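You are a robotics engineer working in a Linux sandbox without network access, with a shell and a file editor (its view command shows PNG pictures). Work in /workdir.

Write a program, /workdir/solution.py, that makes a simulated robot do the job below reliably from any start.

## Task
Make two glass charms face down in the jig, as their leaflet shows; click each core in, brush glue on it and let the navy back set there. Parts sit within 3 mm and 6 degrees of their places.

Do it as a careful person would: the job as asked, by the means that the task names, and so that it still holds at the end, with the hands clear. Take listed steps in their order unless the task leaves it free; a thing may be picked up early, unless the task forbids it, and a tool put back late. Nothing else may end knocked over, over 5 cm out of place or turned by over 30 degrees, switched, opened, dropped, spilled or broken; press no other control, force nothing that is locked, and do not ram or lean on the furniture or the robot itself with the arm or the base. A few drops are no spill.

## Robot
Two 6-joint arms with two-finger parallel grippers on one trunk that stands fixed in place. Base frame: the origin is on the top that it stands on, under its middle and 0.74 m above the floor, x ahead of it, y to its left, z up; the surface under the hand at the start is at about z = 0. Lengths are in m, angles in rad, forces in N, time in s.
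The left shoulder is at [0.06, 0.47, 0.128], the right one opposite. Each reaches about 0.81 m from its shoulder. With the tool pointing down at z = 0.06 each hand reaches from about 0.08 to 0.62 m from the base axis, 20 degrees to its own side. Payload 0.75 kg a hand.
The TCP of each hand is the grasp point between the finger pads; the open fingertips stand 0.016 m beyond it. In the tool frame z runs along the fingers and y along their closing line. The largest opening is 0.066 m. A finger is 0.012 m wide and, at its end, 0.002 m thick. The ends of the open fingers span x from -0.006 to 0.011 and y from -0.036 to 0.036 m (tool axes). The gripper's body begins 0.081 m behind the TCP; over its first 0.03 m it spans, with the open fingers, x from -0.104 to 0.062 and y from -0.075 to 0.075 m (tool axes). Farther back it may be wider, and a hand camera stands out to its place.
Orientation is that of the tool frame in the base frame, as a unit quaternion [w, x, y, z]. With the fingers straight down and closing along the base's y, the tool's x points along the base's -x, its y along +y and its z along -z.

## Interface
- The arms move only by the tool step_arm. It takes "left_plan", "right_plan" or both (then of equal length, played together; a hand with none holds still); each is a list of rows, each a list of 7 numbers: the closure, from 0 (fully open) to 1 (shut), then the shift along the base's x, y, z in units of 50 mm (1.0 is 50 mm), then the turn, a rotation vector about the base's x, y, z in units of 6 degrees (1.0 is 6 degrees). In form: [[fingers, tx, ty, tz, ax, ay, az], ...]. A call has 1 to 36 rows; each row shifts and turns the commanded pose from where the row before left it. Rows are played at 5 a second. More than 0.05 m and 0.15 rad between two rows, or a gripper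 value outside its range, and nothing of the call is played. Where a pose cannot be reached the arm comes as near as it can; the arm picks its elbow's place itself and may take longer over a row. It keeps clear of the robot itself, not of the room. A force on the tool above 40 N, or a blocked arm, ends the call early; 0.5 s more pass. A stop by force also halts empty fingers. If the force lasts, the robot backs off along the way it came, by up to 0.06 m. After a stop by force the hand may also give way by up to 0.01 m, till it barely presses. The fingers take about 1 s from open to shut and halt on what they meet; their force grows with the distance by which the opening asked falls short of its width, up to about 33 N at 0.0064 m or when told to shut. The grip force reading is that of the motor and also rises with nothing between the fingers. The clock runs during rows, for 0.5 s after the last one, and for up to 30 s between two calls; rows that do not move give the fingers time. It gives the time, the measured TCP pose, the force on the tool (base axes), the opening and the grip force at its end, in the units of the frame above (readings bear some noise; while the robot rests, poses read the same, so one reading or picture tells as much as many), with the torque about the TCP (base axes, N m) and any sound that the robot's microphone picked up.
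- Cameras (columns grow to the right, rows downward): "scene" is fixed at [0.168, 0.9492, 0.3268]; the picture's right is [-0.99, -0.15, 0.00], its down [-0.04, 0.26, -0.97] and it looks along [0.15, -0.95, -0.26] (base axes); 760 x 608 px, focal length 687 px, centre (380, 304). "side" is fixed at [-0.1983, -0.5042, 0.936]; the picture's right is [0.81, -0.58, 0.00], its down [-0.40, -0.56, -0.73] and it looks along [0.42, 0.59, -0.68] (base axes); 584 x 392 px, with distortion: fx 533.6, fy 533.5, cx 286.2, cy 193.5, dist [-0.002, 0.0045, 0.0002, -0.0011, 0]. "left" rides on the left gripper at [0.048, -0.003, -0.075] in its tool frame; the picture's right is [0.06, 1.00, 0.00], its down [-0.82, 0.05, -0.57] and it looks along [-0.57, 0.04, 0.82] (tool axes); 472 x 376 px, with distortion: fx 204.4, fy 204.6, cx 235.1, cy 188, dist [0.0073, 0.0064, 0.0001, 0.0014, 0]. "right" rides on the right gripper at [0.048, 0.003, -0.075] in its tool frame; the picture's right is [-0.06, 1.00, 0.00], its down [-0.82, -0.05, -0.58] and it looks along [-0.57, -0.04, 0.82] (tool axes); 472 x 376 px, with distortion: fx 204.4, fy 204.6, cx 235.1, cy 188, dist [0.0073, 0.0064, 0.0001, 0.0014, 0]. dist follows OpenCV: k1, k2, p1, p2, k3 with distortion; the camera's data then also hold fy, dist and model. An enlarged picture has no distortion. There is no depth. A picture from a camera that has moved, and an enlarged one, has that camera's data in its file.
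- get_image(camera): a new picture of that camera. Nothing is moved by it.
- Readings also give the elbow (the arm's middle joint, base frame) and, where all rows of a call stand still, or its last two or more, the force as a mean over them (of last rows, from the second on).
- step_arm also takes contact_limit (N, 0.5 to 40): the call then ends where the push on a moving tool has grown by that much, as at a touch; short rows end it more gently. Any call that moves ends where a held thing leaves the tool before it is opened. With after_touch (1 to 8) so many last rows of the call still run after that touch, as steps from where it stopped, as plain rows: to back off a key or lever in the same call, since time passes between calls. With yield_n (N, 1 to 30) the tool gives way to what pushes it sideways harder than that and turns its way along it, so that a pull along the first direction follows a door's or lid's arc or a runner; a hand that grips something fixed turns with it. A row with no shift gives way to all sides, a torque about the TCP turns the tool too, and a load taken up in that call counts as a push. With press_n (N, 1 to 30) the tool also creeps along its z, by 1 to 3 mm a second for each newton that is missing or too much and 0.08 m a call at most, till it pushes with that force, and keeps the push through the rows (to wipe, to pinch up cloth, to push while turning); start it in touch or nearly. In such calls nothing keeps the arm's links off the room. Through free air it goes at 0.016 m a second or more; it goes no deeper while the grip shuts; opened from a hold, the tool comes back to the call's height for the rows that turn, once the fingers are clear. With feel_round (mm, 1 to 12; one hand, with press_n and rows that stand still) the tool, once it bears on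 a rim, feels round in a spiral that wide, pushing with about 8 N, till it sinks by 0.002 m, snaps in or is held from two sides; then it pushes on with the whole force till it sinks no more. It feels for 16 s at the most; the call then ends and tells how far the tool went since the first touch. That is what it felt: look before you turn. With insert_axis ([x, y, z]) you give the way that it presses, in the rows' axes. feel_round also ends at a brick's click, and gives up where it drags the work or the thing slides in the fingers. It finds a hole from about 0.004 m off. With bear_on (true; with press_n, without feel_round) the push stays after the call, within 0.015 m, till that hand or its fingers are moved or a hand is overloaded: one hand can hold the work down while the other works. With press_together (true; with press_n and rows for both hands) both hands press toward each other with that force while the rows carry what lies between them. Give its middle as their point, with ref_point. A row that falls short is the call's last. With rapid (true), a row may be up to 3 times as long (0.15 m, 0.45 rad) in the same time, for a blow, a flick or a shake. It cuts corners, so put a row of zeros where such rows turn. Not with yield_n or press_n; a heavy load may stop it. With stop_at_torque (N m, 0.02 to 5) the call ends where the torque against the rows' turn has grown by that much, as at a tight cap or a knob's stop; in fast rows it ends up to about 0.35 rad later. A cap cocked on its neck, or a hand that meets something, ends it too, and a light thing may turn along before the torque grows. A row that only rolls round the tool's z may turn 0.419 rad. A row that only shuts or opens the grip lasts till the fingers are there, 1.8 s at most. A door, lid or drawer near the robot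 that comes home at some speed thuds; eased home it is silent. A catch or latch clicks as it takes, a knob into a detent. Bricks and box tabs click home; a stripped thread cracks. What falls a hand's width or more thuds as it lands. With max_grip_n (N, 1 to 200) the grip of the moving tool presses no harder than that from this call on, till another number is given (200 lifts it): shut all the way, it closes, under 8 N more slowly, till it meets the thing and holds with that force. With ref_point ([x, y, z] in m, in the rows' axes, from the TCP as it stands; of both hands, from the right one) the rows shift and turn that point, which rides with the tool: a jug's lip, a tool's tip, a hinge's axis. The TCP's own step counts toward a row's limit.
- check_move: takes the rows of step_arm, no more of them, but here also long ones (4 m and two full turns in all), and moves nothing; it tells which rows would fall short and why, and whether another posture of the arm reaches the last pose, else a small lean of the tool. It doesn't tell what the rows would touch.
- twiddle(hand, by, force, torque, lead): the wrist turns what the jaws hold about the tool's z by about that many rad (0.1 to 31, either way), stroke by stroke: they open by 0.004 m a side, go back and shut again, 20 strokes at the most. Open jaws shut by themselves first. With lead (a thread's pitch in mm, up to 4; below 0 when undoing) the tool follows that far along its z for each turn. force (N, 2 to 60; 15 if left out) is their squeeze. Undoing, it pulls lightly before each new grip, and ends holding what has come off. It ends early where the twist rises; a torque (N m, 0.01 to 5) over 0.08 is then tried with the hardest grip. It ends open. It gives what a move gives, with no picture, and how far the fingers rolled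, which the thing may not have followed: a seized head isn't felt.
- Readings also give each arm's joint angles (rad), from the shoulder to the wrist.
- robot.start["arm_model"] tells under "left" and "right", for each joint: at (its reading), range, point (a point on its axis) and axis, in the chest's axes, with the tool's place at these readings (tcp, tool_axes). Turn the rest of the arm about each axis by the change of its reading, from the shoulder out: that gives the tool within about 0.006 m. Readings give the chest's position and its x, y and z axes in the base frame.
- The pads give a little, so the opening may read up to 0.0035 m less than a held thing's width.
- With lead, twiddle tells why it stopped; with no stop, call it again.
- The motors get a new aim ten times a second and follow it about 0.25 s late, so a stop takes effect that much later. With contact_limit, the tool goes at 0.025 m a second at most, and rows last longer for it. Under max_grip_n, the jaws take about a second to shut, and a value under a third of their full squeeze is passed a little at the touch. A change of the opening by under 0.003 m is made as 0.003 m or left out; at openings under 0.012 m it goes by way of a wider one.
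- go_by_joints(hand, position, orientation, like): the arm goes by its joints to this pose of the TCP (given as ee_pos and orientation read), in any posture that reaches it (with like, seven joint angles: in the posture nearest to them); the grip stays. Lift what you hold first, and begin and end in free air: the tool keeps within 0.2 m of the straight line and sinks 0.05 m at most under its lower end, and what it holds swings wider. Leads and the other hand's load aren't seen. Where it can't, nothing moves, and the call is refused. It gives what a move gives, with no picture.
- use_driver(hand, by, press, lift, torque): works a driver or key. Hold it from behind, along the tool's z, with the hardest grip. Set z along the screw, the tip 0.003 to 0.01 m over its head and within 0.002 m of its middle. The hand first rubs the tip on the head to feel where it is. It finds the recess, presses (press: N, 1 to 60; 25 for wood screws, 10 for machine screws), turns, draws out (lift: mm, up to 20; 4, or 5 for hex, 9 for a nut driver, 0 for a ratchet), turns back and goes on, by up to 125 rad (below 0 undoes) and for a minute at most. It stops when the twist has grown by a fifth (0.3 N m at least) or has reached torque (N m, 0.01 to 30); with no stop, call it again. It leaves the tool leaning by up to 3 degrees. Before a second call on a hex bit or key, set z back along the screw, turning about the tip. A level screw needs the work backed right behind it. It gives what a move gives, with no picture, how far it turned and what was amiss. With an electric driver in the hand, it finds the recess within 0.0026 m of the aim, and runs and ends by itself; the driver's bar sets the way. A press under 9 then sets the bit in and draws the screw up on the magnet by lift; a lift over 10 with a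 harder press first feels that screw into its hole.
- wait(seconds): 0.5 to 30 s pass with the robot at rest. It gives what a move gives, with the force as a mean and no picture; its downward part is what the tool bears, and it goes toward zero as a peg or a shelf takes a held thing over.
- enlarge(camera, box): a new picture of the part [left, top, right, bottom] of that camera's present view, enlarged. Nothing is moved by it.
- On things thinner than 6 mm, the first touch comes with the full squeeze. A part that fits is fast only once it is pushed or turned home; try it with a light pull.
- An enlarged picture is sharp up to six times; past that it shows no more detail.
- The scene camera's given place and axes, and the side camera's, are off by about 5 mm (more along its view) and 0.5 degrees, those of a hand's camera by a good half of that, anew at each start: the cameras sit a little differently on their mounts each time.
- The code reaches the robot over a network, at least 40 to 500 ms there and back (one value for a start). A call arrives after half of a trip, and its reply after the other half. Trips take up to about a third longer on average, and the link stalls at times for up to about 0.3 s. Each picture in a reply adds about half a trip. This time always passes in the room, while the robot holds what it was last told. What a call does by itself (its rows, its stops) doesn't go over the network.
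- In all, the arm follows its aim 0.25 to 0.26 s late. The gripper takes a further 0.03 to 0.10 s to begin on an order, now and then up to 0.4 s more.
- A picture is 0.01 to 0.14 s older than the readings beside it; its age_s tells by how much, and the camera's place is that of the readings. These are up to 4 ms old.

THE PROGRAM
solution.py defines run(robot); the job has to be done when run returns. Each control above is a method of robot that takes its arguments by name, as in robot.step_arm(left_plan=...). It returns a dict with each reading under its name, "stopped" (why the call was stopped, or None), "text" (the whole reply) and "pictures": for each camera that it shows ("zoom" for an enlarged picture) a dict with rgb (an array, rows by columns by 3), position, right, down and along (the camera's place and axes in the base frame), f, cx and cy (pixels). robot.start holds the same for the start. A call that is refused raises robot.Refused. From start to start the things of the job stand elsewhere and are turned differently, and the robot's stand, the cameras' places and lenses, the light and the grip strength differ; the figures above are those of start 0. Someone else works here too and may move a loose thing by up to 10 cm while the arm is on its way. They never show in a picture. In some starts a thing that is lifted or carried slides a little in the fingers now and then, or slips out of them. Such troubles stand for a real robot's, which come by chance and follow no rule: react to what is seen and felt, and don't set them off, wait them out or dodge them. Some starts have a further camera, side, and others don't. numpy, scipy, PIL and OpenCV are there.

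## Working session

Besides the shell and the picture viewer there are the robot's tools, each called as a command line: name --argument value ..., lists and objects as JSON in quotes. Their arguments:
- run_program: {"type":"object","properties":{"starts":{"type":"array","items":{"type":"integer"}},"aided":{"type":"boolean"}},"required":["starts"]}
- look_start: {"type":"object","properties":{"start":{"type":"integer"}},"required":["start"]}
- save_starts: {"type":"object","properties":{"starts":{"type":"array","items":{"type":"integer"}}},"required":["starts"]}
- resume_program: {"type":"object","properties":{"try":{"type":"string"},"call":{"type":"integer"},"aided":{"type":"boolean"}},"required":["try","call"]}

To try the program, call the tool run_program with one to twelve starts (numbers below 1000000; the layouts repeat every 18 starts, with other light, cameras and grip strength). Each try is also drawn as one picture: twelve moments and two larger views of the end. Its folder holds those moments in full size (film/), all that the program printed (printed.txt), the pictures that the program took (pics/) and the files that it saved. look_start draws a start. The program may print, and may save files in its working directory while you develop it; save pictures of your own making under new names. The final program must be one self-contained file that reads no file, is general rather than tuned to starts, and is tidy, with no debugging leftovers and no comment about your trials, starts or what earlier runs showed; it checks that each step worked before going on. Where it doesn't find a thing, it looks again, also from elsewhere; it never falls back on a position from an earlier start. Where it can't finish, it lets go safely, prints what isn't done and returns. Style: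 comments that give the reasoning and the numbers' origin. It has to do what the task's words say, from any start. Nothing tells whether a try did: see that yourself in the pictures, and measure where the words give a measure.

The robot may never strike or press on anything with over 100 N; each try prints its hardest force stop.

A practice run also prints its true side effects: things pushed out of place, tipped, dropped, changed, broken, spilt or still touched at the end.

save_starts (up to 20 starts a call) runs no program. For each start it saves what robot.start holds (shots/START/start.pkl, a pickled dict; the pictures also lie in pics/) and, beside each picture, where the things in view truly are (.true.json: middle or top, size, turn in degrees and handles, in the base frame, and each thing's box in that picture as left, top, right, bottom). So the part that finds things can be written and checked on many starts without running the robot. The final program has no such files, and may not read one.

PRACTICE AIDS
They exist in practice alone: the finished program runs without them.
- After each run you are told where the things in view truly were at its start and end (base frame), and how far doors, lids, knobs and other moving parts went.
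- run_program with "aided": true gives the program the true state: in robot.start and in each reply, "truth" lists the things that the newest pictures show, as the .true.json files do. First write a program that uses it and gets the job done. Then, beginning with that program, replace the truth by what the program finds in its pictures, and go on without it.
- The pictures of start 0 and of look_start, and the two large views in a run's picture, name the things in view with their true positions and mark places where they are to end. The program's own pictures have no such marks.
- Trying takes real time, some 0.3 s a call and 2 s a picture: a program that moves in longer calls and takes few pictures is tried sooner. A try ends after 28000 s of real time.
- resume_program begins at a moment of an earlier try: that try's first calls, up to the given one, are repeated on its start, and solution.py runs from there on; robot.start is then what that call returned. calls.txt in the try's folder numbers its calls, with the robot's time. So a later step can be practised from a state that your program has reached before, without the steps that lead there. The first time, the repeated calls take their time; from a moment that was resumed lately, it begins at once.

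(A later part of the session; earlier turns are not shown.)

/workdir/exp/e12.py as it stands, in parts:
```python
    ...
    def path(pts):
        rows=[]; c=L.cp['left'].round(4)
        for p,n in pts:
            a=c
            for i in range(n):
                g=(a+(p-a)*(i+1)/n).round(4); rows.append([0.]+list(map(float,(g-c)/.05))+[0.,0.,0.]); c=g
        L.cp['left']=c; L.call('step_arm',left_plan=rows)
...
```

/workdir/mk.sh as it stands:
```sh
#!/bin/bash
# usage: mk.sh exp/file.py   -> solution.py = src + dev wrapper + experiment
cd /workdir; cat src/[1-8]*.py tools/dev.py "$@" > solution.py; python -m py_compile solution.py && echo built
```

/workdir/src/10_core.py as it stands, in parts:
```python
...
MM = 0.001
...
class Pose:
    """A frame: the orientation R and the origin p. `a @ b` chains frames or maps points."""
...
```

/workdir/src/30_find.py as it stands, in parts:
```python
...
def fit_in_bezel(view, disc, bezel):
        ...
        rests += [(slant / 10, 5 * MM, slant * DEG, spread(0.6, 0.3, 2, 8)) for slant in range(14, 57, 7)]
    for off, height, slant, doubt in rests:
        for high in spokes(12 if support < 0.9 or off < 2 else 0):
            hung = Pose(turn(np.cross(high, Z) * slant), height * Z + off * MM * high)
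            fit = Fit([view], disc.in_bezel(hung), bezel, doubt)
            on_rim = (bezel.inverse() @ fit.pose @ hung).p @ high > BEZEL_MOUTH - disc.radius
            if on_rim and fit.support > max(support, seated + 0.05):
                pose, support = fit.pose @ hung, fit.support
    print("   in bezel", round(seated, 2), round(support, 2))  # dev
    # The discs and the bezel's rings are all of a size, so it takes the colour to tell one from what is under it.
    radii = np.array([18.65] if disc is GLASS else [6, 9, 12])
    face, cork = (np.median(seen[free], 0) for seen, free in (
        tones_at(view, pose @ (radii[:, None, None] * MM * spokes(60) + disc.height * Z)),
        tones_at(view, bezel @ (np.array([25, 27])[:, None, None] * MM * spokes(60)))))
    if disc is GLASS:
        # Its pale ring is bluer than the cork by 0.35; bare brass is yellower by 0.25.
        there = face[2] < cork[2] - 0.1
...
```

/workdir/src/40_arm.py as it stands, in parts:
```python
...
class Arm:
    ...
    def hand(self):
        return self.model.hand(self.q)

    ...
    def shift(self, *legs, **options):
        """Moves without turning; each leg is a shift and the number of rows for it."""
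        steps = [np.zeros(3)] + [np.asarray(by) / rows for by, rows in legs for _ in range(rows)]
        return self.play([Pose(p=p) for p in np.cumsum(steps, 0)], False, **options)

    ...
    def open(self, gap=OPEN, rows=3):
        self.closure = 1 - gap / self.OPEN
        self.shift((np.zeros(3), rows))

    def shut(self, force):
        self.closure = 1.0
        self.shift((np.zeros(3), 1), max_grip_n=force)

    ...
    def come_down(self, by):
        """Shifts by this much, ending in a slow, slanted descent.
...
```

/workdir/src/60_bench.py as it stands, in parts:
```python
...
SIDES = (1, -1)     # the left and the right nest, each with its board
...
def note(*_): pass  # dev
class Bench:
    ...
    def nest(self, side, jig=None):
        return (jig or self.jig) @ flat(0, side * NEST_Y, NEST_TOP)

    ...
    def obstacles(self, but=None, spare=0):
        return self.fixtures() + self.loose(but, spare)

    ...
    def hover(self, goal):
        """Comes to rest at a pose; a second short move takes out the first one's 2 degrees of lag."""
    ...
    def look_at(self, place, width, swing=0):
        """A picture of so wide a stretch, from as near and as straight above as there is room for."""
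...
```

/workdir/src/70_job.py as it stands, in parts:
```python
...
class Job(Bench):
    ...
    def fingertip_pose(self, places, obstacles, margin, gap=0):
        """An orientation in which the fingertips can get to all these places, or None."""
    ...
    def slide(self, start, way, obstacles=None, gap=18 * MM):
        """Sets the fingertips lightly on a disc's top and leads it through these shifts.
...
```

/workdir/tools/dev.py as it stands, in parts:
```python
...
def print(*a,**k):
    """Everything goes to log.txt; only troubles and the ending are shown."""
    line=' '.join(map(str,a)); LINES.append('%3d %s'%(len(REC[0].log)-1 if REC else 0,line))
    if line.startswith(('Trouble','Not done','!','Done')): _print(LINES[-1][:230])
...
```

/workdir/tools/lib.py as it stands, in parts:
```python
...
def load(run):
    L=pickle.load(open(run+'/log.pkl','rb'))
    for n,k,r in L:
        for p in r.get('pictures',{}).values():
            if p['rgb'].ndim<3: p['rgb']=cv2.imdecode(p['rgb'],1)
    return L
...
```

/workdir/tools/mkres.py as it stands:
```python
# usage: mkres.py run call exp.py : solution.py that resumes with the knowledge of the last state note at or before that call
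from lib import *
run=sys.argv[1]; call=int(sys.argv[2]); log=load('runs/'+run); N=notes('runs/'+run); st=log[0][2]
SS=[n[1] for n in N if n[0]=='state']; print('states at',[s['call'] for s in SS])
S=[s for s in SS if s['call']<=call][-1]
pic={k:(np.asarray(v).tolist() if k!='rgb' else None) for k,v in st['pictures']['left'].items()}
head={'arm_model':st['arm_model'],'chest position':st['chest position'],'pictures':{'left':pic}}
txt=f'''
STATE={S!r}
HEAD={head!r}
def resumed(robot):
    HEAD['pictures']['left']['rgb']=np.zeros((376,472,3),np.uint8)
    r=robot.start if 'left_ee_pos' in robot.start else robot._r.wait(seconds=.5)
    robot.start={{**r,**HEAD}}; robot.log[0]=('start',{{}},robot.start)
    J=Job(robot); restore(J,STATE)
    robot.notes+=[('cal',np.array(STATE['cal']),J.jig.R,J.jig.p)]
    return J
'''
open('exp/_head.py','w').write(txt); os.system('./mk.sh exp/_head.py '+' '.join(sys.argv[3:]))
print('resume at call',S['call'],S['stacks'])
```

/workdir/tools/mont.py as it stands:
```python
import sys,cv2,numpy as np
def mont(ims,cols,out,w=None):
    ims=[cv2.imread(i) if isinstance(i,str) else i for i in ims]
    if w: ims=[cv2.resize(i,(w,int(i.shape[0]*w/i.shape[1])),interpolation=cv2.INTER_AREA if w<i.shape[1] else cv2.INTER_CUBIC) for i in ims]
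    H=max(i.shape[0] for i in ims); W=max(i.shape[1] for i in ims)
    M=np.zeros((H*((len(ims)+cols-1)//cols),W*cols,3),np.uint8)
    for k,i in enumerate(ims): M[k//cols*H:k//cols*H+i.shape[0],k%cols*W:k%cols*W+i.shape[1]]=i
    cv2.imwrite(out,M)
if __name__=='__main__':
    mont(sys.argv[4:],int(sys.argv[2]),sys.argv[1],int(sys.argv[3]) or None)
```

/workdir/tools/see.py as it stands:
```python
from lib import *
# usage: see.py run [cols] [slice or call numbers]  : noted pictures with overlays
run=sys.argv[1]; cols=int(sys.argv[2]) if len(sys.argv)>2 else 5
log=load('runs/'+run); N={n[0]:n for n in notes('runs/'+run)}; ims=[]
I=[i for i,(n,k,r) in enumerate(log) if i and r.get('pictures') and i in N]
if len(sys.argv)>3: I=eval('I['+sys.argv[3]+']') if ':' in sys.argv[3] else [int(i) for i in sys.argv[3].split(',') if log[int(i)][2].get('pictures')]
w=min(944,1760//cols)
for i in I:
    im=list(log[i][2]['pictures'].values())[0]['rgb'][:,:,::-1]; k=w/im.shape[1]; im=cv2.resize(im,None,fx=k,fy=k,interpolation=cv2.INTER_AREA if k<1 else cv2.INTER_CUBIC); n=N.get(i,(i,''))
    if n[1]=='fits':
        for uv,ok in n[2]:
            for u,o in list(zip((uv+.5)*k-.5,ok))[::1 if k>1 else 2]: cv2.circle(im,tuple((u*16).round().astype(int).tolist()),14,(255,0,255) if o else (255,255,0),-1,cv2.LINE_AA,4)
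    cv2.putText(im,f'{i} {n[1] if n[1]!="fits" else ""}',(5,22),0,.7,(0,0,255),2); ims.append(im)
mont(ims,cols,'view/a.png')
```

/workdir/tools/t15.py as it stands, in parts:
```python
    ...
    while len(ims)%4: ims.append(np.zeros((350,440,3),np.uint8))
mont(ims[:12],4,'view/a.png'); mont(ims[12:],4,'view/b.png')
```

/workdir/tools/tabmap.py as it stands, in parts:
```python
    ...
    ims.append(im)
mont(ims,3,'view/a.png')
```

```bash
cd /workdir && sed -n 235,259p src/30_find.py; grep -n "def is_printed" -A12 src/30_find.py; grep -n "def fit_resting" -A22 src/30_find.py; grep -n "def rings" -A22 src/*.py; awk '$1>=686' runs/097_start108/log.txt | grep " ring" | cut -c1-80 | head -12; cat > tools/t1.py <<'EOF'
from lib import *
ims=[]
for run,I in (('097_start103',[523,530]),('097_start108',[704,758])):
    log=load('runs/'+run)
    for i in I:
        while not log[i][2].get('pictures'): i-=1
        im=list(log[i][2]['pictures'].values())[0]['rgb'][:,:,::-1].copy(); cv2.putText(im,str(i),(5,22),0,.7,(0,0,255),2); ims.append(im)
mont(ims,4,'view/a.png')
EOF
python tools/t1.py
```

```text
    if disc is GLASS:
        # Its pale ring is bluer than the cork by 0.35; bare brass is yellower by 0.25.
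        there = face[2] < cork[2] - 0.1
    else:
        own, under = (np.linalg.norm((face - cork - TONES_IN_BEZEL[d]) * [0.3, 1, 1])
                      for d in (disc, DISCS[DISCS.index(disc) - 1]))
        there = own < under
    return pose if there and support > 0.6 else None


def fit_resting(views, part, place):
    """The best fit of a part near a place, be it level or leaning on something."""
    # The table, a board, the jig's base, and its nests or a pedestal.
    levels = np.array([0, 8, 12, 19]) * MM
    guesses = [flat(*place[:2], level + part.dome * (level < 19 * MM)) for level in levels]
    guesses += [Pose(turn(axis * tilt), (*place[:2], level + part.radius * np.sin(tilt) + part.dome / 3))
                for tilt in (13 * DEG, 26 * DEG) for level in levels[:3] for axis in spokes(8)]
    best = None
    for guess in guesses:
        fit = Fit(views, part.outline, guess, spread(3, 1.5, 2.5))
        if best is None or fit.support > best.support:
            best = fit
        if best.support > 0.88:
            break
    return Fit(views, part.outline, best.pose, spread(1, 1.5, 2))
198:def is_printed(fit):
199-    """From one point of a ring to the next, a print changes by over 0.1 and plain card by under 0.04."""
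200-    return np.abs(np.diff(face_tones(fit, [12, 14, 16])[..., 0])).mean() > 0.065
201-
202-
203-def has_hub(fit):
204-    """A core's inked face is white in the middle and golden around that; the other is brown all over."""
205-    middle, around = np.median(face_tones(fit, [3, 15])[..., 2], axis=1)
206-    return around - middle > 0.2
207-
208-
209-def fit_in_bezel(view, disc, bezel):
210-    """A disc's pose in or on a bezel, or None if it isn't there."""
245:def fit_resting(views, part, place):
246-    """The best fit of a part near a place, be it level or leaning on something."""
247-    # The table, a board, the jig's base, and its nests or a pedestal.
248-    levels = np.array([0, 8, 12, 19]) * MM
249-    guesses = [flat(*place[:2], level + part.dome * (level < 19 * MM)) for level in levels]
250-    guesses += [Pose(turn(axis * tilt), (*place[:2], level + part.radius * np.sin(tilt) + part.dome / 3))
251-                for tilt in (13 * DEG, 26 * DEG) for level in levels[:3] for axis in spokes(8)]
252-    best = None
253-    for guess in guesses:
254-        fit = Fit(views, part.outline, guess, spread(3, 1.5, 2.5))
255-        if best is None or fit.support > best.support:
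256-            best = fit
257-        if best.support > 0.88:
258-            break
259-    return Fit(views, part.outline, best.pose, spread(1, 1.5, 2))
src/30_find.py:72:    def rings(self, radius):
src/30_find.py-73-        """For each place, the share of a disc's outline around it along which an edge runs."""
src/30_find.py-74-        slopes = np.gradient(self.tones * np.float32([0.6, 1, 1]), self.step / MM, axis=(0, 1))
src/30_find.py-75-        # Squared as complex numbers, slopes that rise and fall across the same line are alike.
src/30_find.py-76-        edges = ((slopes[0] + 1j * slopes[1]) ** 2).sum(-1)
src/30_find.py-77-        edges *= cv2.erode(self.seen.astype(np.uint8), np.ones((3, 3))) / (np.abs(edges) + 0.03 ** 2)
src/30_find.py-78-        half = int((1.1 * radius + 2 * MM) / self.step)
src/30_find.py-79-        line = np.arange(-half, half + 1) * self.step
src/30_find.py-80-        best = 0
src/30_find.py-81-        # A disc that leans looks squashed or drawn out; that hides a little doubt, so it scores less.
src/30_find.py-82-        for squash, angle in [(1, 0), *product((0.78, 0.89, 1.08), np.arange(0, 180, 22.5) * DEG)]:
src/30_find.py-83-            around = (line[:, None] + 1j * line) * np.exp(-1j * angle)
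src/30_find.py-84-            ring = np.exp(-0.5 * ((np.hypot(around.real / squash, around.imag) - radius) / (0.7 * MM)) ** 2)
src/30_find.py-85-            across = np.arctan2(around.imag, around.real / squash ** 2) + angle
src/30_find.py-86-            kernel = ring * np.exp(2j * across) / ring.sum()
src/30_find.py-87-            score = sum(cv2.filter2D(part(edges).astype(np.float32), -1, part(kernel).astype(np.float32),
src/30_find.py-88-                                     borderType=cv2.BORDER_CONSTANT) for part in (np.real, np.imag))
src/30_find.py-89-            best = np.maximum(best, score - 0.3 * abs(1 - squash))
src/30_find.py-90-        return best
src/30_find.py-91-
src/30_find.py-92-
src/30_find.py-93-def jig_drawing(x, y):
src/30_find.py-94-    nest = np.hypot(x, np.abs(y) - NEST_Y / MM)
704   ring [352.02 112.42  11.  ] 0.81
708   ring [361.82 105.42   3.  ] 0.62
712   ring [353.42 196.42   3.  ] 0.6
716   ring [353.42 125.02  20.  ] 0.56
722   ring [341.8 192.3  20. ] 0.65
726   ring [355.8 184.6   3. ] 0.64
730   ring [322.2 325.3   3. ] 0.5
732   ring [350.9 208.5   3. ] 0.6
736   ring [255.7 178.4   3. ] 0.44
738   ring [396.9 336.5  11. ] 0.52
742   ring [332.5 200.   11. ] 0.49
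744   ring [334.6 117.5   3. ] 0.69
```

View /workdir/view/a.png

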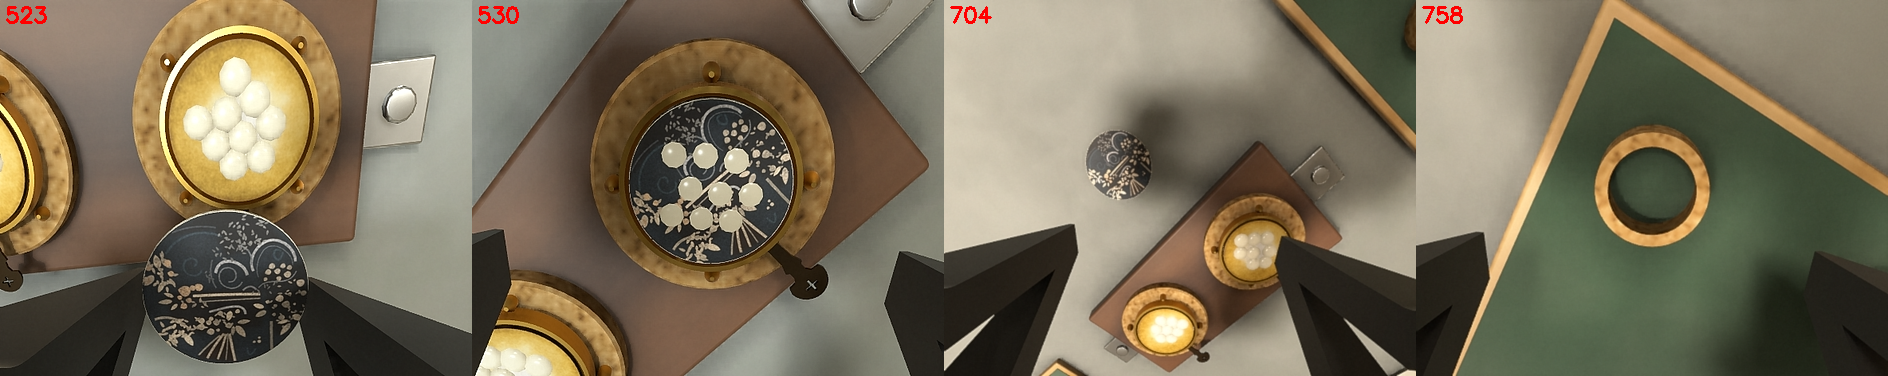

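```bash
cd /workdir && cat > tools/t1.py <<'EOF'
from lib import *
ims=[]
for run in ('097_start102','097_start103','096_start103','096_start100','096_start101'):
    log=load('runs/'+run); L=open('runs/'+run+'/log.txt').read().split('\n')
    T=lambda i:[r['time'] for n,k,r in log[:i+1] if 'time' in r][-1]
    G=[int(l.split()[0]) for l in L if ' glued' in l]; I=[int(l.split()[0]) for l in L if 'in bezel' in l and int(l.split()[0])>G[-1]]
    for g,i in zip(G[-2:],I):
        im=list(log[i][2]['pictures'].values())[0]['rgb'][40:330,80:400,::-1].copy(); cv2.putText(im,f'{run[1:3]}/{run[-3:]} {T(i)-T(g):.0f}s',(5,22),0,.7,(0,0,255),2); ims.append(im)
mont(ims,5,'view/a.png')
EOF
python tools/t1.py; grep -n "TONES_IN_BEZEL =" -B2 -A3 src/*.py
```

```text
src/30_find.py-8-DISC_TONES = {GLASS: (-0.35, 0, 0.15), PICTURE: WHITE, CORE: (0.45, 0.07, 0.27), BACK: (-0.15, 0, -0.03)}
src/30_find.py-9-# And those of the top layer in a bezel, against the nest's cork.
src/30_find.py:10:TONES_IN_BEZEL = {GLASS: (-0.25, -0.18, -0.4), PICTURE: (0.7, -0.24, -0.41), CORE: (0.6, -0.18, -0.21),
src/30_find.py-11-                  BACK: (-0.2, -0.24, -0.49)}
src/30_find.py-12-
src/30_find.py-13-
```

View /workdir/view/a.png

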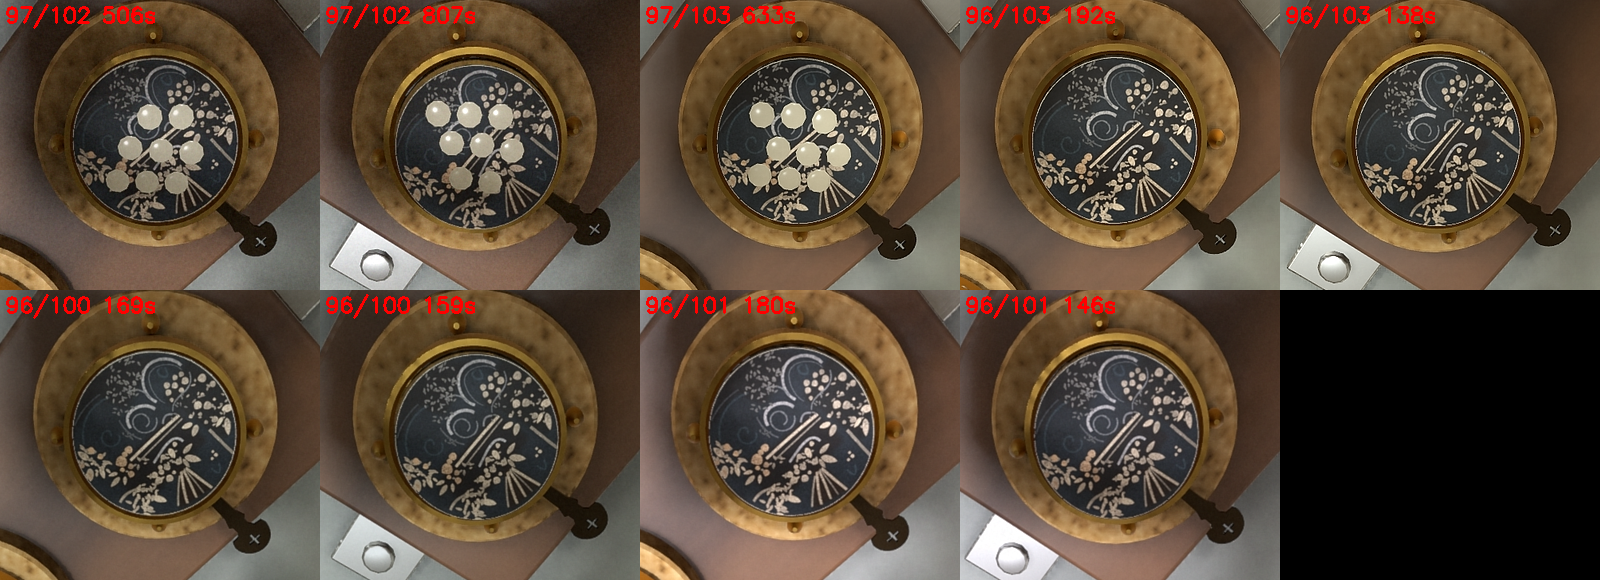

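```bash
cd /workdir && cat > tools/opentime.py <<'EOF'
import glob,re,os
rows=[]
for d in sorted(glob.glob('runs/*')):
    if not os.path.exists(d+'/log.txt'): continue
    L=[l for l in open(d+'/log.txt').read().split('\n') if l.split() and l.split()[0].isdigit()]
    T={}
    for l in open(d+'/calls.txt'):
        w=l.split()
        if w and w[0].isdigit(): T[int(w[0])]=float(w[1])
    G=[int(l.split()[0]) for l in L if ' glued' in l]; S=[int(l.split()[0]) for l in L if 'stroke' in l]
    if len(G)!=2 or len(S)!=6: continue
    done=[]
    for j,l in enumerate(L):
        i=int(l.split()[0])
        if i>G[-1] and 'inspect tab' in l and 'print' in L[j-1]: done.append((i,float(L[j-1].split()[2])))
    if len(done)!=2: continue
    for s,(i,c) in zip((S[0],S[3]),done):
        if i-4 in T and s in T: rows.append((round(T[i-4]-T[s]),c,d[5:],i))
rows.sort(); print(len(rows),'delay from first stroke to release: min',rows[0][0],'median',rows[len(rows)//2][0])
for r in rows[-22:]: print(r)
print('low print:',[r for r in rows if r[1]<.85])
EOF
python tools/opentime.py; ls runs/091_start73 runs/091_start73/film | head -40
```

```text
130 delay from first stroke to release: min 184 median 226
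(251, 0.9, '055_start26', 386)
(252, 0.96, '052_start4', 360)
(256, 0.98, '055_start28', 434)
(256, 0.98, '055_start29', 359)
(257, 0.99, '052_start4', 389)
(258, 0.78, '047_start1', 411)
(258, 0.97, '092_start80', 453)
(263, 0.97, '055_start28', 465)
(266, 0.78, '047_start4', 390)
(270, 0.97, '062_start47', 383)
(272, 0.68, '062_start49', 359)
(274, 0.98, '079_start58', 401)
(276, 0.49, '047_start4', 363)
(277, 0.97, '062_start47', 357)
(286, 0.96, '062_start49', 389)
(418, 0.79, '092_start80', 551)
(462, 0.53, '080_start37', 580)
(483, 0.59, '080_start37', 556)
(485, 0.57, '060_start37', 582)
(493, 0.57, '060_start37', 557)
(557, 0.68, '097_start102', 521)
(867, 0.65, '097_start102', 659)
low print: [(192, 0.8, '055_start20', 368), (196, 0.74, '047_start11', 410), (198, 0.65, '032_start17', 331), (204, 0.71, '032_start17', 356), (220, 0.75, '096_start111', 609), (223, 0.83, '079_start71', 370), (229, 0.82, '055_start25', 468), (230, 0.57, '047_start11', 388), (232, 0.68, '052_start6', 404), (234, 0.64, '060_start30', 384), (234, 0.82, '047_start10', 491), (242, 0.48, '047_start1', 437), (243, 0.79, '047_start12', 345), (246, 0.63, '062_start44', 347), (247, 0.78, '047_start12', 373), (250, 0.72, '032_start4', 431), (258, 0.78, '047_start1', 411), (266, 0.78, '047_start4', 390), (272, 0.68, '062_start49', 359), (276, 0.49, '047_start4', 363), (418, 0.79, '092_start80', 551), (462, 0.53, '080_start37', 580), (483, 0.59, '080_start37', 556), (485, 0.57, '060_start37', 582), (493, 0.57, '060_start37', 557), (557, 0.68, '097_start102', 521), (867, 0.65, '097_start102', 659)]
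runs/091_start73:
calls.txt
film
film.png
pics
printed.txt
solution.py

runs/091_start73/film:
00_0s.png
01_41s.png
02_84s.png
03_116s.png
04_175s.png
05_247s.png
06_344s.png
07_486s.png
08_673s.png
09_794s.png
10_930s.png
11_1075s.png
```

```bash
cd /workdir && cat > tools/t1.py <<'EOF'
from lib import *
rows=[(192, 0.8, '055_start20', 368),  (198, 0.65, '032_start17', 331), (220, 0.75, '096_start111', 609), (230, 0.57, '047_start11', 388), (232, 0.68, '052_start6', 404), (234, 0.64, '060_start30', 384), (242, 0.48, '047_start1', 437), (246, 0.63, '062_start44', 347), (250, 0.72, '032_start4', 431), (266, 0.78, '047_start4', 390), (272, 0.68, '062_start49', 359), (276, 0.49, '047_start4', 363),(277, 0.97, '062_start47', 357),(286, 0.96, '062_start49', 389), (418, 0.79, '092_start80', 551), (462, 0.53, '080_start37', 580), (483, 0.59, '080_start37', 556), (485, 0.57, '060_start37', 582)]
ims=[]
for d,c,run,i in rows:
    try: r=pickle.load(open('runs/'+run+'/log.pkl','rb'))[i][2]
    except Exception as e: print(run,e); continue
    im=cv2.imdecode(list(r['pictures'].values())[0]['rgb'],1)[50:320,100:380,::-1].copy(); cv2.putText(im,f'{run[1:3]}/{run[9:]} {d}s {c}',(5,22),0,.7,(0,0,255),2); ims.append(im)
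mont(ims,6,'view/a.png')
EOF
python tools/t1.py
```

```text
(no output)
```

View /workdir/view/a.png

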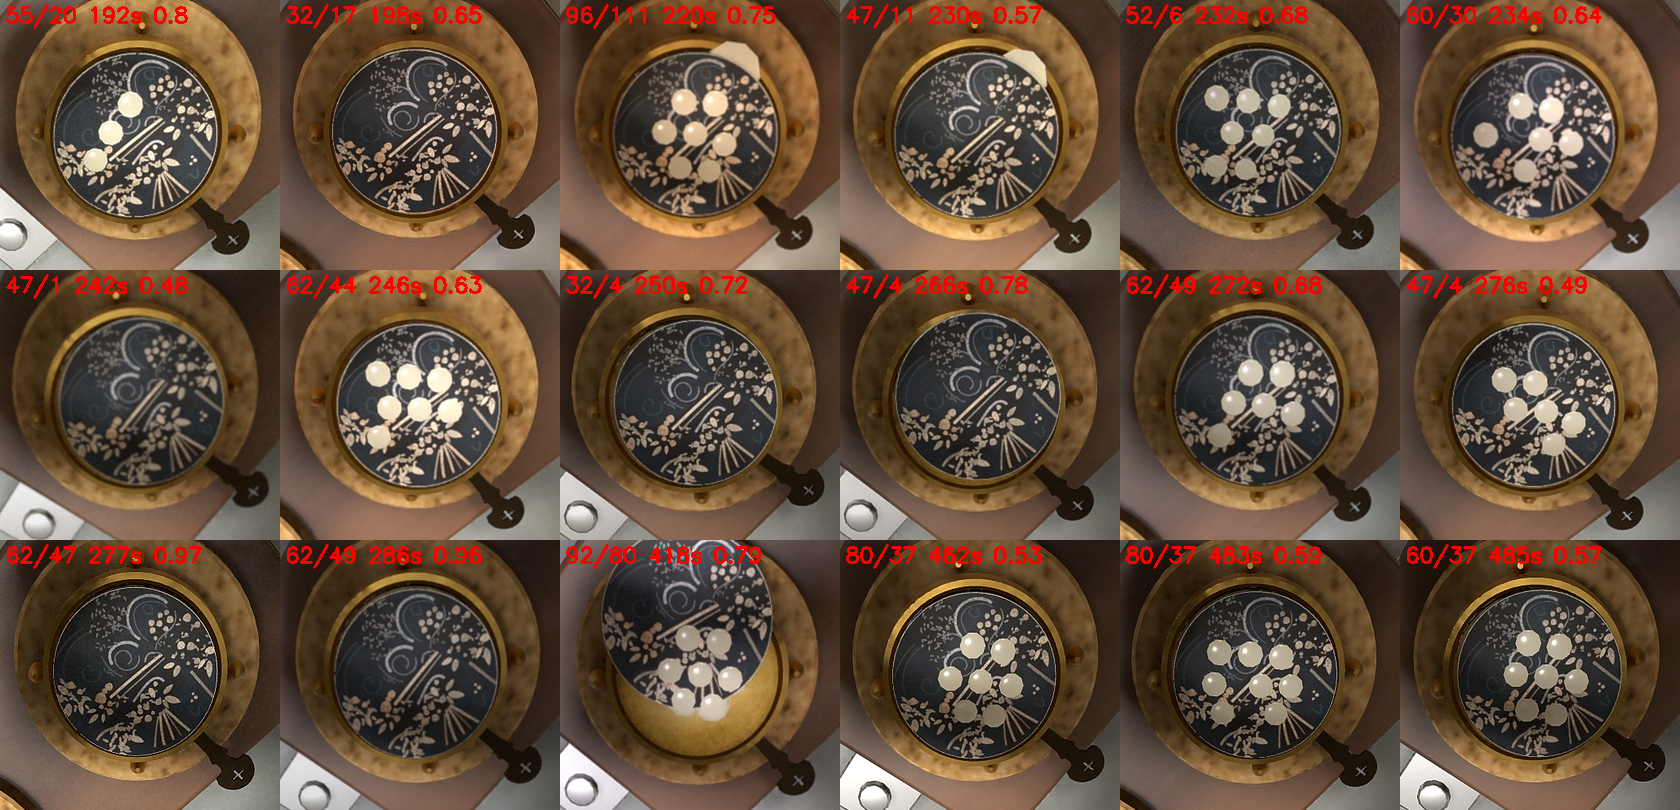

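```bash
cd /workdir && awk '$1>=585' runs/096_start111/log.txt | cut -c1-200 | grep -v "nest\|  tab"; cat > exp/bond.py <<'EOF'
def experiment(robot):
    J=resumed(robot); arm=J.arm
    def show(side,tag):
        J.look_at(J.nest(side).p+5*MM*Z,0.07); note('pic'); T=[t for t in robot.log[-1][2].get('truth',[]) if 'navy' in t['name'] and np.linalg.norm((np.array(t['centre'])-J.nest(side).p)[:2])<.03]
        print('!',tag,side,round(arm.reply['time']),[(np.round(np.array(t['centre'])*1e3,1).tolist(),t['yaw'],t['tilt'],t['foot_top_z']) for t in T])
    for side in SIDES: show(side,'first')
    for _ in range(2): robot.wait(seconds=30)
    for side in SIDES: show(side,'later')
    for side in SIDES:
        top=J.nest(side)@(9*MM*Z); J.slide(top,np.array([[-.008,0,0]])); show(side,'slid')
EOF
python tools/mkres.py 096_start111 634 exp/bond.py
```

```text
587   holder [ 0.05  1.   -0.29] 0.93
587   standing 0.73 5
592 back 1 [0.29 0.   0.36] 0.93 yaw -24 lean 0
595    pick [-0.22  0.51 -0.39]
601    held [ 0.16 -0.12 -0.37] -0.2 1.0
601   print 0.97 0
604    lay [  0.11  -0.42 -13.59]
609    in bezel 0.89 0.89
609   print 0.75 0
609    inspect tab 0 0 TRUE bra(294,200 y-90 t0 z28) gla(285,200 y123 t0 z23) pic(285,199 y-90 t0 z24) nav(285,200 y-90 t0 z29) ink(285,200 y-90 t0 z28)
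609    disc at [0.01 0.34 0.  ] 0
613 back -1 [-0.33  2.52  0.04] 0.91 yaw -65 lean 20
616    pick [-0.55  0.24  0.07]
622    held [-0.17  0.08 -0.24] 0.2 0.93
622   print 0.94 1
625    lay [  0.03  -0.31 -15.1 ]
630    in bezel 0.9 0.9
630   print 0.97 0
630    inspect tab 0 0 TRUE bra(294,119 y-92 t0 z28) gla(285,119 y-91 t0 z23) pic(285,119 y-90 t0 z24) nav(284,120 y-90 t0 z29) ink(285,119 y-90 t0 z28)
630    disc at [-0.36  0.58  0.  ] 0
634 Done: both charms are made.
634 ! time 1529
built
states at [38, 38, 68, 98, 108, 112, 145, 240, 264, 290, 312, 333, 342, 359, 363, 393, 504, 513, 550, 577, 587, 609, 630, 634]
resume at call 634 {1: 5, -1: 5}
```

resume_program --try "096_start111" --call 634 --aided true

```text
start 111: the program ran to its end; ended at 1762 s after 43 calls; force stops 0; side effects: none; picture: runs/098_start111/film.png
truly, at the start (base frame, m): brass bezel middle [0.108, 0.164, 0.004], turned -178.0 degrees; glass cabochon middle [0.207, 0.392, 0.018], turned -69.0 degrees; picture disc middle [0.307, 0.355, 0.019], turned -69.0 degrees; navy card back middle [0.374, 0.381, 0.019], turned -69.0 degrees; brass bezel middle [0.411, 0.147, 0.004], turned -1.0 degrees; glass cabochon middle [0.235, -0.088, 0.018], turned -74.0 degrees; picture disc middle [0.293, 0.002, 0.019], turned -74.0 degrees; navy card back middle [0.362, 0.021, 0.019], turned -74.0 degrees; inked core middle [0.281, 0.421, 0.02], turned -69.0 degrees; inked core middle [0.312, -0.066, 0.02], turned -74.0 degrees; album page middle [0.375, -0.463, 0.017], turned -90.0 degrees; album page middle [0.375, -0.551, 0.017], turned -90.0 degrees; album front cover middle [0.375, -0.375, 0.018], turned -90.0 degrees; album leaflet middle [0.559, -0.375,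 0.133], turned -90.0 degrees; page board middle [0.375, -0.375, 0.008], turned -90.0 degrees; nut board middle [0.245, -0.525, 0.004], turned -90.0 degrees
truly, at the end (base frame, m): brass bezel middle [0.293, 0.2, 0.024], turned -89.0 degrees; glass cabochon middle [0.284, 0.2, 0.02], turned 124.0 degrees; picture disc middle [0.284, 0.2, 0.024], turned -89.0 degrees; navy card back middle [0.284, 0.2, 0.028], turned -89.0 degrees; brass bezel middle [0.293, 0.12, 0.024], turned -91.0 degrees; glass cabochon middle [0.284, 0.12, 0.02], turned -90.0 degrees; picture disc middle [0.284, 0.12, 0.024], turned -90.0 degrees; navy card back middle [0.284, 0.121, 0.028], turned -90.0 degrees; inked core middle [0.284, 0.2, 0.026], turned -88.0 degrees; inked core middle [0.284, 0.12, 0.026], turned -89.0 degrees; right layer board middle [0.298, -0.034, 0.022], turned -74.0 degrees; brush glue middle [0.372, -0.048, 0.068], turned -76.0 degrees; album page middle [0.375, -0.463, 0.017], turned -90.0 degrees; album page middle [0.375, -0.551, 0.017], turned -90.0 degrees; album front cover middle [0.375, -0.375, 0.018], turned -90.0 degrees; album leaflet middle [0.559, -0.375, 0.133], turned -90.0 degrees
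  2 ! first 1 1623 [([285.0, 200.0, 28.0], -90.0, 0, [0.028, 0.029])]
  4 ! first -1 1624 [([284.0, 120.0, 28.0], -90.0, 0, [0.028, 0.029])]
  8 ! later 1 1687 [([285.0, 200.0, 28.0], -90.0, 0, [0.028, 0.029])]
 10 ! later -1 1688 [([284.0, 120.0, 28.0], -90.0, 0, [0.028, 0.029])]
 26 ! slid 1 1724 [([284.0, 200.0, 28.0], -89.0, 0, [0.028, 0.029])]
 43 ! slid -1 1762 [([284.0, 121.0, 28.0], -90.0, 0, [0.028, 0.029])]
```

```bash
cd /workdir && python tools/see.py 098_start111 6; grep "slid" runs/098_start111/log.txt | cut -c1-100
```

```text
 17   slide from [ 0.37  0.05 -2.94] by [-8.  0.  0.]
 18    slid [ 7.07 -0.06  0.  ] 0.2
 19    slid [ 3.51 -0.09 -0.05] 0.1
 20    slid [ 1.24 -0.43 -0.17] 0.1
 21    slid [-0.74 -0.62  0.12] 0.0
 26 ! slid 1 1724 [([284.0, 200.0, 28.0], -89.0, 0, [0.028, 0.029])]
 33   slide from [-0.08 -0.39 -3.21] by [-8.  0.  0.]
 34    slid [ 7.58  0.02 -0.  ] 0.3
 35    slid [3.97 0.63 0.18] 0.4
 36    slid [ 1.24  0.38 -0.06] 0.2
 37    slid [ 1.04  0.38 -0.06] 0.2
 38    slid [-0.32  0.1   0.04] -0.4
 43 ! slid -1 1762 [([284.0, 121.0, 28.0], -90.0, 0, [0.028, 0.029])]
```

View /workdir/view/a.png

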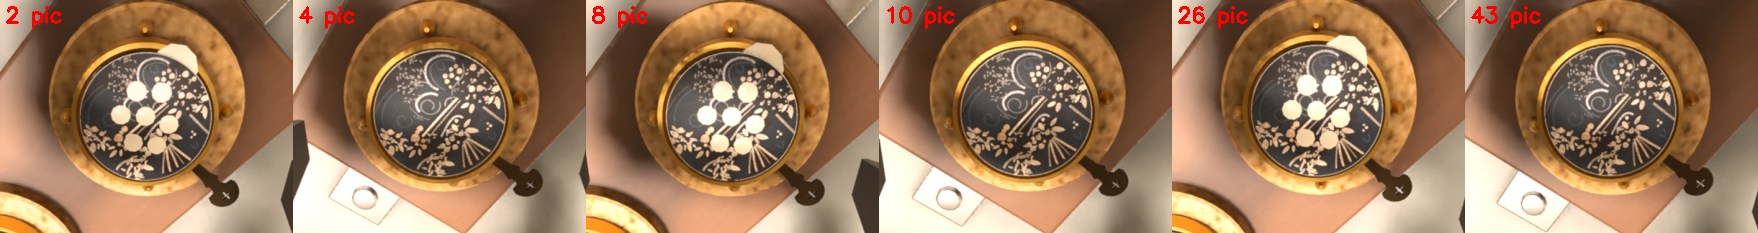

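```bash
cd /workdir && cat > tools/opentime.py <<'EOF'
import glob,re,os,pickle,cv2,numpy as np
rows=[]
for d in sorted(glob.glob('runs/*')):
    if not os.path.exists(d+'/log.txt') or not os.path.exists(d+'/log.pkl'): continue
    L=[l for l in open(d+'/log.txt').read().split('\n') if l.split() and l.split()[0].isdigit()]
    G=[int(l.split()[0]) for l in L if ' glued' in l]; S=[int(l.split()[0]) for l in L if 'stroke' in l]
    if len(G)!=2 or len(S)!=6: continue
    done=[]; lay=None
    for j,l in enumerate(L):
        i=int(l.split()[0])
        if ' lay [' in l: lay=(i,float(l.split('[')[1].strip(']').split()[2]))
        if i>G[-1] and 'inspect tab' in l and 'print' in L[j-1]: done.append((i,float(L[j-1].split()[2]),lay))
    if len(done)!=2: continue
    log=pickle.load(open(d+'/log.pkl','rb')); T=lambda i:[r['time'] for n,k,r in log[:i+1] if 'time' in r][-1]
    for side,(i,c,lay) in zip('LR',done):
        s=S[:3] if side=='L' else S[3:]
        im=cv2.imdecode(list(log[i][2]['pictures'].values())[0]['rgb'],1)
        g=im[110:270,156:316].min(-1).astype(float); lo,hi=np.percentile(g,[15,97]); b=(g>lo+.55*(hi-lo)).astype(np.uint8)
        yy,xx=np.mgrid[:160,:160]; b*=np.hypot(yy-80,xx-80)<70
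        e=cv2.erode(b,cv2.getStructuringElement(cv2.MORPH_ELLIPSE,(17,17))); n=cv2.connectedComponents(e)[0]-1
        rows.append((d[5:],side,i,c,n,[round(T(lay[0]+1)-T(k)) for k in s],lay[1]))
pickle.dump(rows,open('view/open.pkl','wb'))
print(len(rows)); runs={r[0] for r in rows if r[4]}
for r in rows:
    if r[0] in runs: print(*r)
print('no beads, oldest:',sorted([(r[5][0],r[0][4:],r[1]) for r in rows if not r[4]])[::-1][:40])
EOF
python tools/opentime.py
```

```text
130
047_start10 L 464 0.91 0 [242, 218, 194] -0.27
047_start10 R 491 0.82 2 [234, 205, 176] 0.35
047_start4 L 363 0.49 6 [276, 247, 217] -0.13
047_start4 R 390 0.78 0 [266, 236, 202] 0.79
052_start6 L 404 0.68 7 [232, 208, 185] -0.14
052_start6 R 426 0.98 0 [205, 173, 145] 0.21
055_start20 L 346 0.99 0 [218, 195, 172] -0.18
055_start20 R 368 0.8 3 [192, 164, 141] 0.15
055_start25 L 468 0.82 4 [229, 202, 180] -0.21
055_start25 R 498 0.98 0 [236, 204, 177] -0.16
055_start26 L 386 0.9 1 [251, 224, 201] 0.34
055_start26 R 410 0.96 0 [222, 190, 163] -0.16
060_start30 L 384 0.64 6 [234, 210, 186] 0.45
060_start30 R 407 0.97 0 [214, 185, 161] 0.21
060_start37 L 557 0.57 8 [493, 471, 448] 0.14
060_start37 R 582 0.57 5 [485, 458, 431] 0.66
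062_start44 L 347 0.63 7 [246, 222, 198] -13.2
062_start44 R 369 0.97 0 [221, 192, 164] -13.41
062_start49 L 359 0.68 5 [272, 247, 222] -13.54
062_start49 R 389 0.96 0 [286, 256, 231] -13.63
079_start71 L 370 0.83 3 [223, 196, 173] -12.67
079_start71 R 399 0.99 0 [216, 189, 162] -13.73
080_start37 L 556 0.59 8 [483, 460, 437] -13.71
080_start37 R 580 0.53 5 [462, 435, 412] -15.34
092_start80 L 453 0.97 0 [258, 230, 206] -14.32
092_start80 R 551 0.79 7 [169, 140, 112] -14.32
096_start110 L 415 0.99 0 [241, 216, 191] -13.36
096_start110 R 437 0.95 1 [214, 184, 155] -14.91
096_start111 L 609 0.75 6 [220, 197, 170] -13.59
096_start111 R 630 0.97 0 [184, 157, 129] -15.1
097_start102 L 521 0.68 7 [557, 533, 509] -13.16
097_start102 R 659 0.65 6 [867, 838, 809] -12.96
no beads, oldest: [(286, 'start49', 'R'), (277, 'start47', 'L'), (274, 'start58', 'R'), (270, 'start47', 'R'), (266, 'start4', 'R'), (263, 'start28', 'R'), (258, 'start80', 'L'), (258, 'start1', 'L'), (257, 'start4', 'R'), (256, 'start29', 'L'), (256, 'start28', 'L'), (252, 'start4', 'L'), (250, 'start43', 'L'), (250, 'start4', 'R'), (248, 'start42', 'L'), (248, 'start41', 'L'), (248, 'start39', 'L'), (247, 'start22', 'L'), (247, 'start12', 'R'), (244, 'start48', 'L'), (243, 'start29', 'R'), (243, 'start12', 'L'), (242, 'start103', 'L'), (242, 'start10', 'L'), (242, 'start1', 'R'), (241, 'start110', 'L'), (241, 'start102', 'L'), (239, 'start45', 'L'), (238, 'start34', 'L'), (237, 'start58', 'L'), (237, 'start32', 'L'), (236, 'start41', 'R'), (236, 'start25', 'R'), (236, 'start22', 'R'), (236, 'start104', 'L'), (234, 'start54', 'L'), (233, 'start40', 'L'), (232, 'start58', 'L'), (231, 'start54', 'L'), (230, 'start45', 'L')]
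```

```bash
cd /workdir && cat > tools/t1.py <<'EOF'
from lib import *
ims=[]
for run,i in (('047_start10',491),('055_start25',468),('079_start71',370),('055_start20',368),('096_start111',609),('052_start6',404)):
    log=pickle.load(open('runs/'+run+'/log.pkl','rb'))
    P=[j for j in range(i+1) if log[j][2].get('pictures')]
    for j in (P[-2],P[-1]):
        im=cv2.imdecode(list(log[j][2]['pictures'].values())[0]['rgb'],1); im=(im[50:320,100:380,::-1] if j==i else im[0:270,100:380,::-1]).copy(); cv2.putText(im,f'{run[1:3]}/{run[9:]} {j}',(5,22),0,.7,(0,0,255),2); ims.append(im)
mont(ims[::2]+ims[1::2],6,'view/b.png')
EOF
python tools/t1.py; cat > exp/bond.py <<'EOF'
def experiment(robot):
    J=resumed(robot); arm=J.arm; side=1
    def show(side,tag):
        J.look_at(J.nest(side).p+5*MM*Z,0.07); note('pic'); print('!',tag,round(arm.reply['time']))
    top=J.nest(side)@(9*MM*Z)
    for force in (4,12,25):
        R,tip=J.fingertip_pose([top+2*MM*Z],J.obstacles(),1*MM); arm.shut(30)
        J.hover(Pose(R,top+20*MM*Z-R@tip)); arm.come_down(top+5*MM*Z-arm.hand@tip)
        arm.shift((np.zeros(3),15),press_n=force); arm.shift((50*MM*Z,4)); show(side,force)
EOF
python tools/mkres.py 096_start111 609 exp/bond.py
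```

```text
built
states at [38, 38, 68, 98, 108, 112, 145, 240, 264, 290, 312, 333, 342, 359, 363, 393, 504, 513, 550, 577, 587, 609, 630, 634]
resume at call 609 {1: 5, -1: 4}
```

View /workdir/view/b.png

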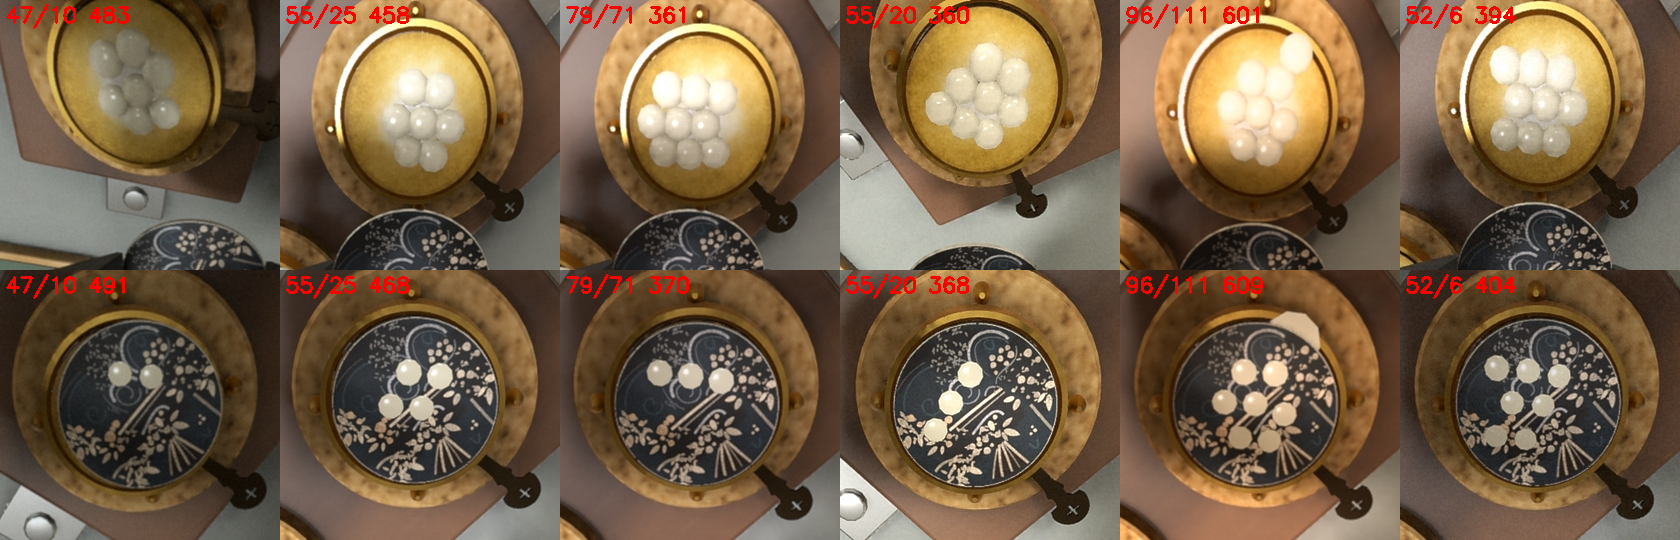

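resume_program --try "096_start111" --call 606 --aided true

```text
start 111: the program ran to its end; ended at 1531 s after 27 calls; force stops 0; side effects: none; picture: runs/099_start111/film.png
truly, at the start (base frame, m): brass bezel middle [0.108, 0.164, 0.004], turned -178.0 degrees; glass cabochon middle [0.207, 0.392, 0.018], turned -69.0 degrees; picture disc middle [0.307, 0.355, 0.019], turned -69.0 degrees; navy card back middle [0.374, 0.381, 0.019], turned -69.0 degrees; brass bezel middle [0.411, 0.147, 0.004], turned -1.0 degrees; glass cabochon middle [0.235, -0.088, 0.018], turned -74.0 degrees; picture disc middle [0.293, 0.002, 0.019], turned -74.0 degrees; navy card back middle [0.362, 0.021, 0.019], turned -74.0 degrees; inked core middle [0.281, 0.421, 0.02], turned -69.0 degrees; inked core middle [0.312, -0.066, 0.02], turned -74.0 degrees; album page middle [0.375, -0.463, 0.017], turned -90.0 degrees; album page middle [0.375, -0.551, 0.017], turned -90.0 degrees; album front cover middle [0.375, -0.375, 0.018], turned -90.0 degrees; album leaflet middle [0.559, -0.375, 0.133], turned -90.0 degrees; page board middle [0.375, -0.375, 0.008], turned -90.0 degrees; nut board middle [0.245, -0.525, 0.004], turned -90.0 degrees
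truly, at the end (base frame, m): brass bezel middle [0.294, 0.2, 0.024], turned -90.0 degrees; glass cabochon middle [0.284, 0.2, 0.02], turned 123.0 degrees; picture disc middle [0.284, 0.2, 0.024], turned -90.0 degrees; navy card back middle [0.284, 0.2, 0.028], turned -89.0 degrees; brass bezel middle [0.294, 0.119, 0.024], turned -92.0 degrees; glass cabochon middle [0.285, 0.119, 0.02], turned -91.0 degrees; picture disc middle [0.285, 0.119, 0.024], turned -90.0 degrees; navy card back middle [0.362, 0.022, 0.019], turned -74.0 degrees; inked core middle [0.284, 0.2, 0.026], turned -89.0 degrees; inked core middle [0.285, 0.119, 0.026], turned -90.0 degrees; album page middle [0.375, -0.463, 0.017], turned -90.0 degrees; left layer board middle [0.289, 0.386, 0.009], turned -69.0 degrees; album page middle [0.375, -0.551, 0.017], turned -90.0 degrees; album front cover middle [0.375, -0.375, 0.018], turned -90.0 degrees; album leaflet middle [0.559, -0.375, 0.133], turned -90.0 degrees; page board middle [0.375, -0.375, 0.008], turned -90.0 degrees
  9 ! 4 1491
 18 ! 12 1511
 27 ! 25 1531
```

```bash
cd /workdir && python tools/see.py 099_start111 4
```

```text
(no output)
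```

View /workdir/view/a.png

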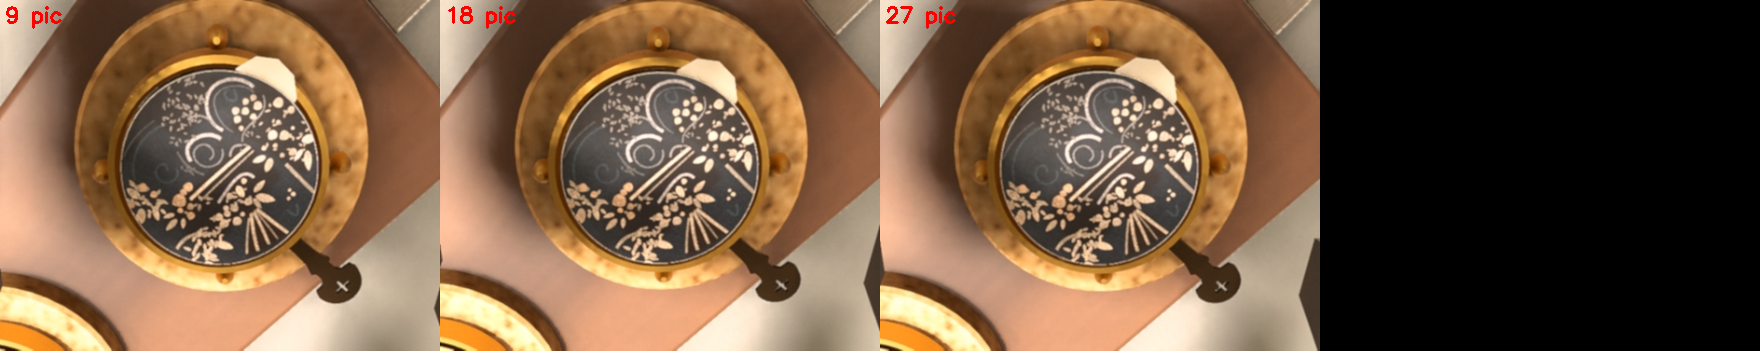

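```bash
cd /workdir; cat > exp/bond.py <<'EOF'
def experiment(robot):
    J=resumed(robot); arm=J.arm; side=1
    def show(side,tag):
        J.look_at(J.nest(side).p+5*MM*Z,0.07); note('pic'); T=[t for t in robot.log[-1][2].get('truth',[]) if 'navy' in t['name'] and np.linalg.norm((np.array(t['centre'])-J.nest(side).p)[:2])<.03]
        print('!',tag,side,round(arm.reply['time']),[(np.round(np.array(t['centre'])*1e3,1).tolist(),t['yaw'],t['tilt']) for t in T])
    top=J.nest(side)@(9*MM*Z)
    for force in (6,):
        R,tip=J.fingertip_pose([top+2*MM*Z],J.obstacles(),1*MM); arm.shut(30)
        J.hover(Pose(R,top+20*MM*Z-R@tip)); arm.come_down(top+5*MM*Z-arm.hand@tip)
        arm.shift((np.zeros(3),15),press_n=force); arm.shift((50*MM*Z,4)); show(side,force)
    robot.wait(seconds=30); robot.wait(seconds=30)
    J.slide(top,np.array([[-.008,0,0]])); show(side,'slid')
EOF
python tools/mkres.py 097_start103 530 exp/bond.py
```

```text
built
states at [39, 39, 66, 96, 117, 139, 164, 190, 211, 220, 242, 251, 286, 311, 321, 338, 390, 504, 530]
resume at call 530 {1: 4, -1: 4}
```

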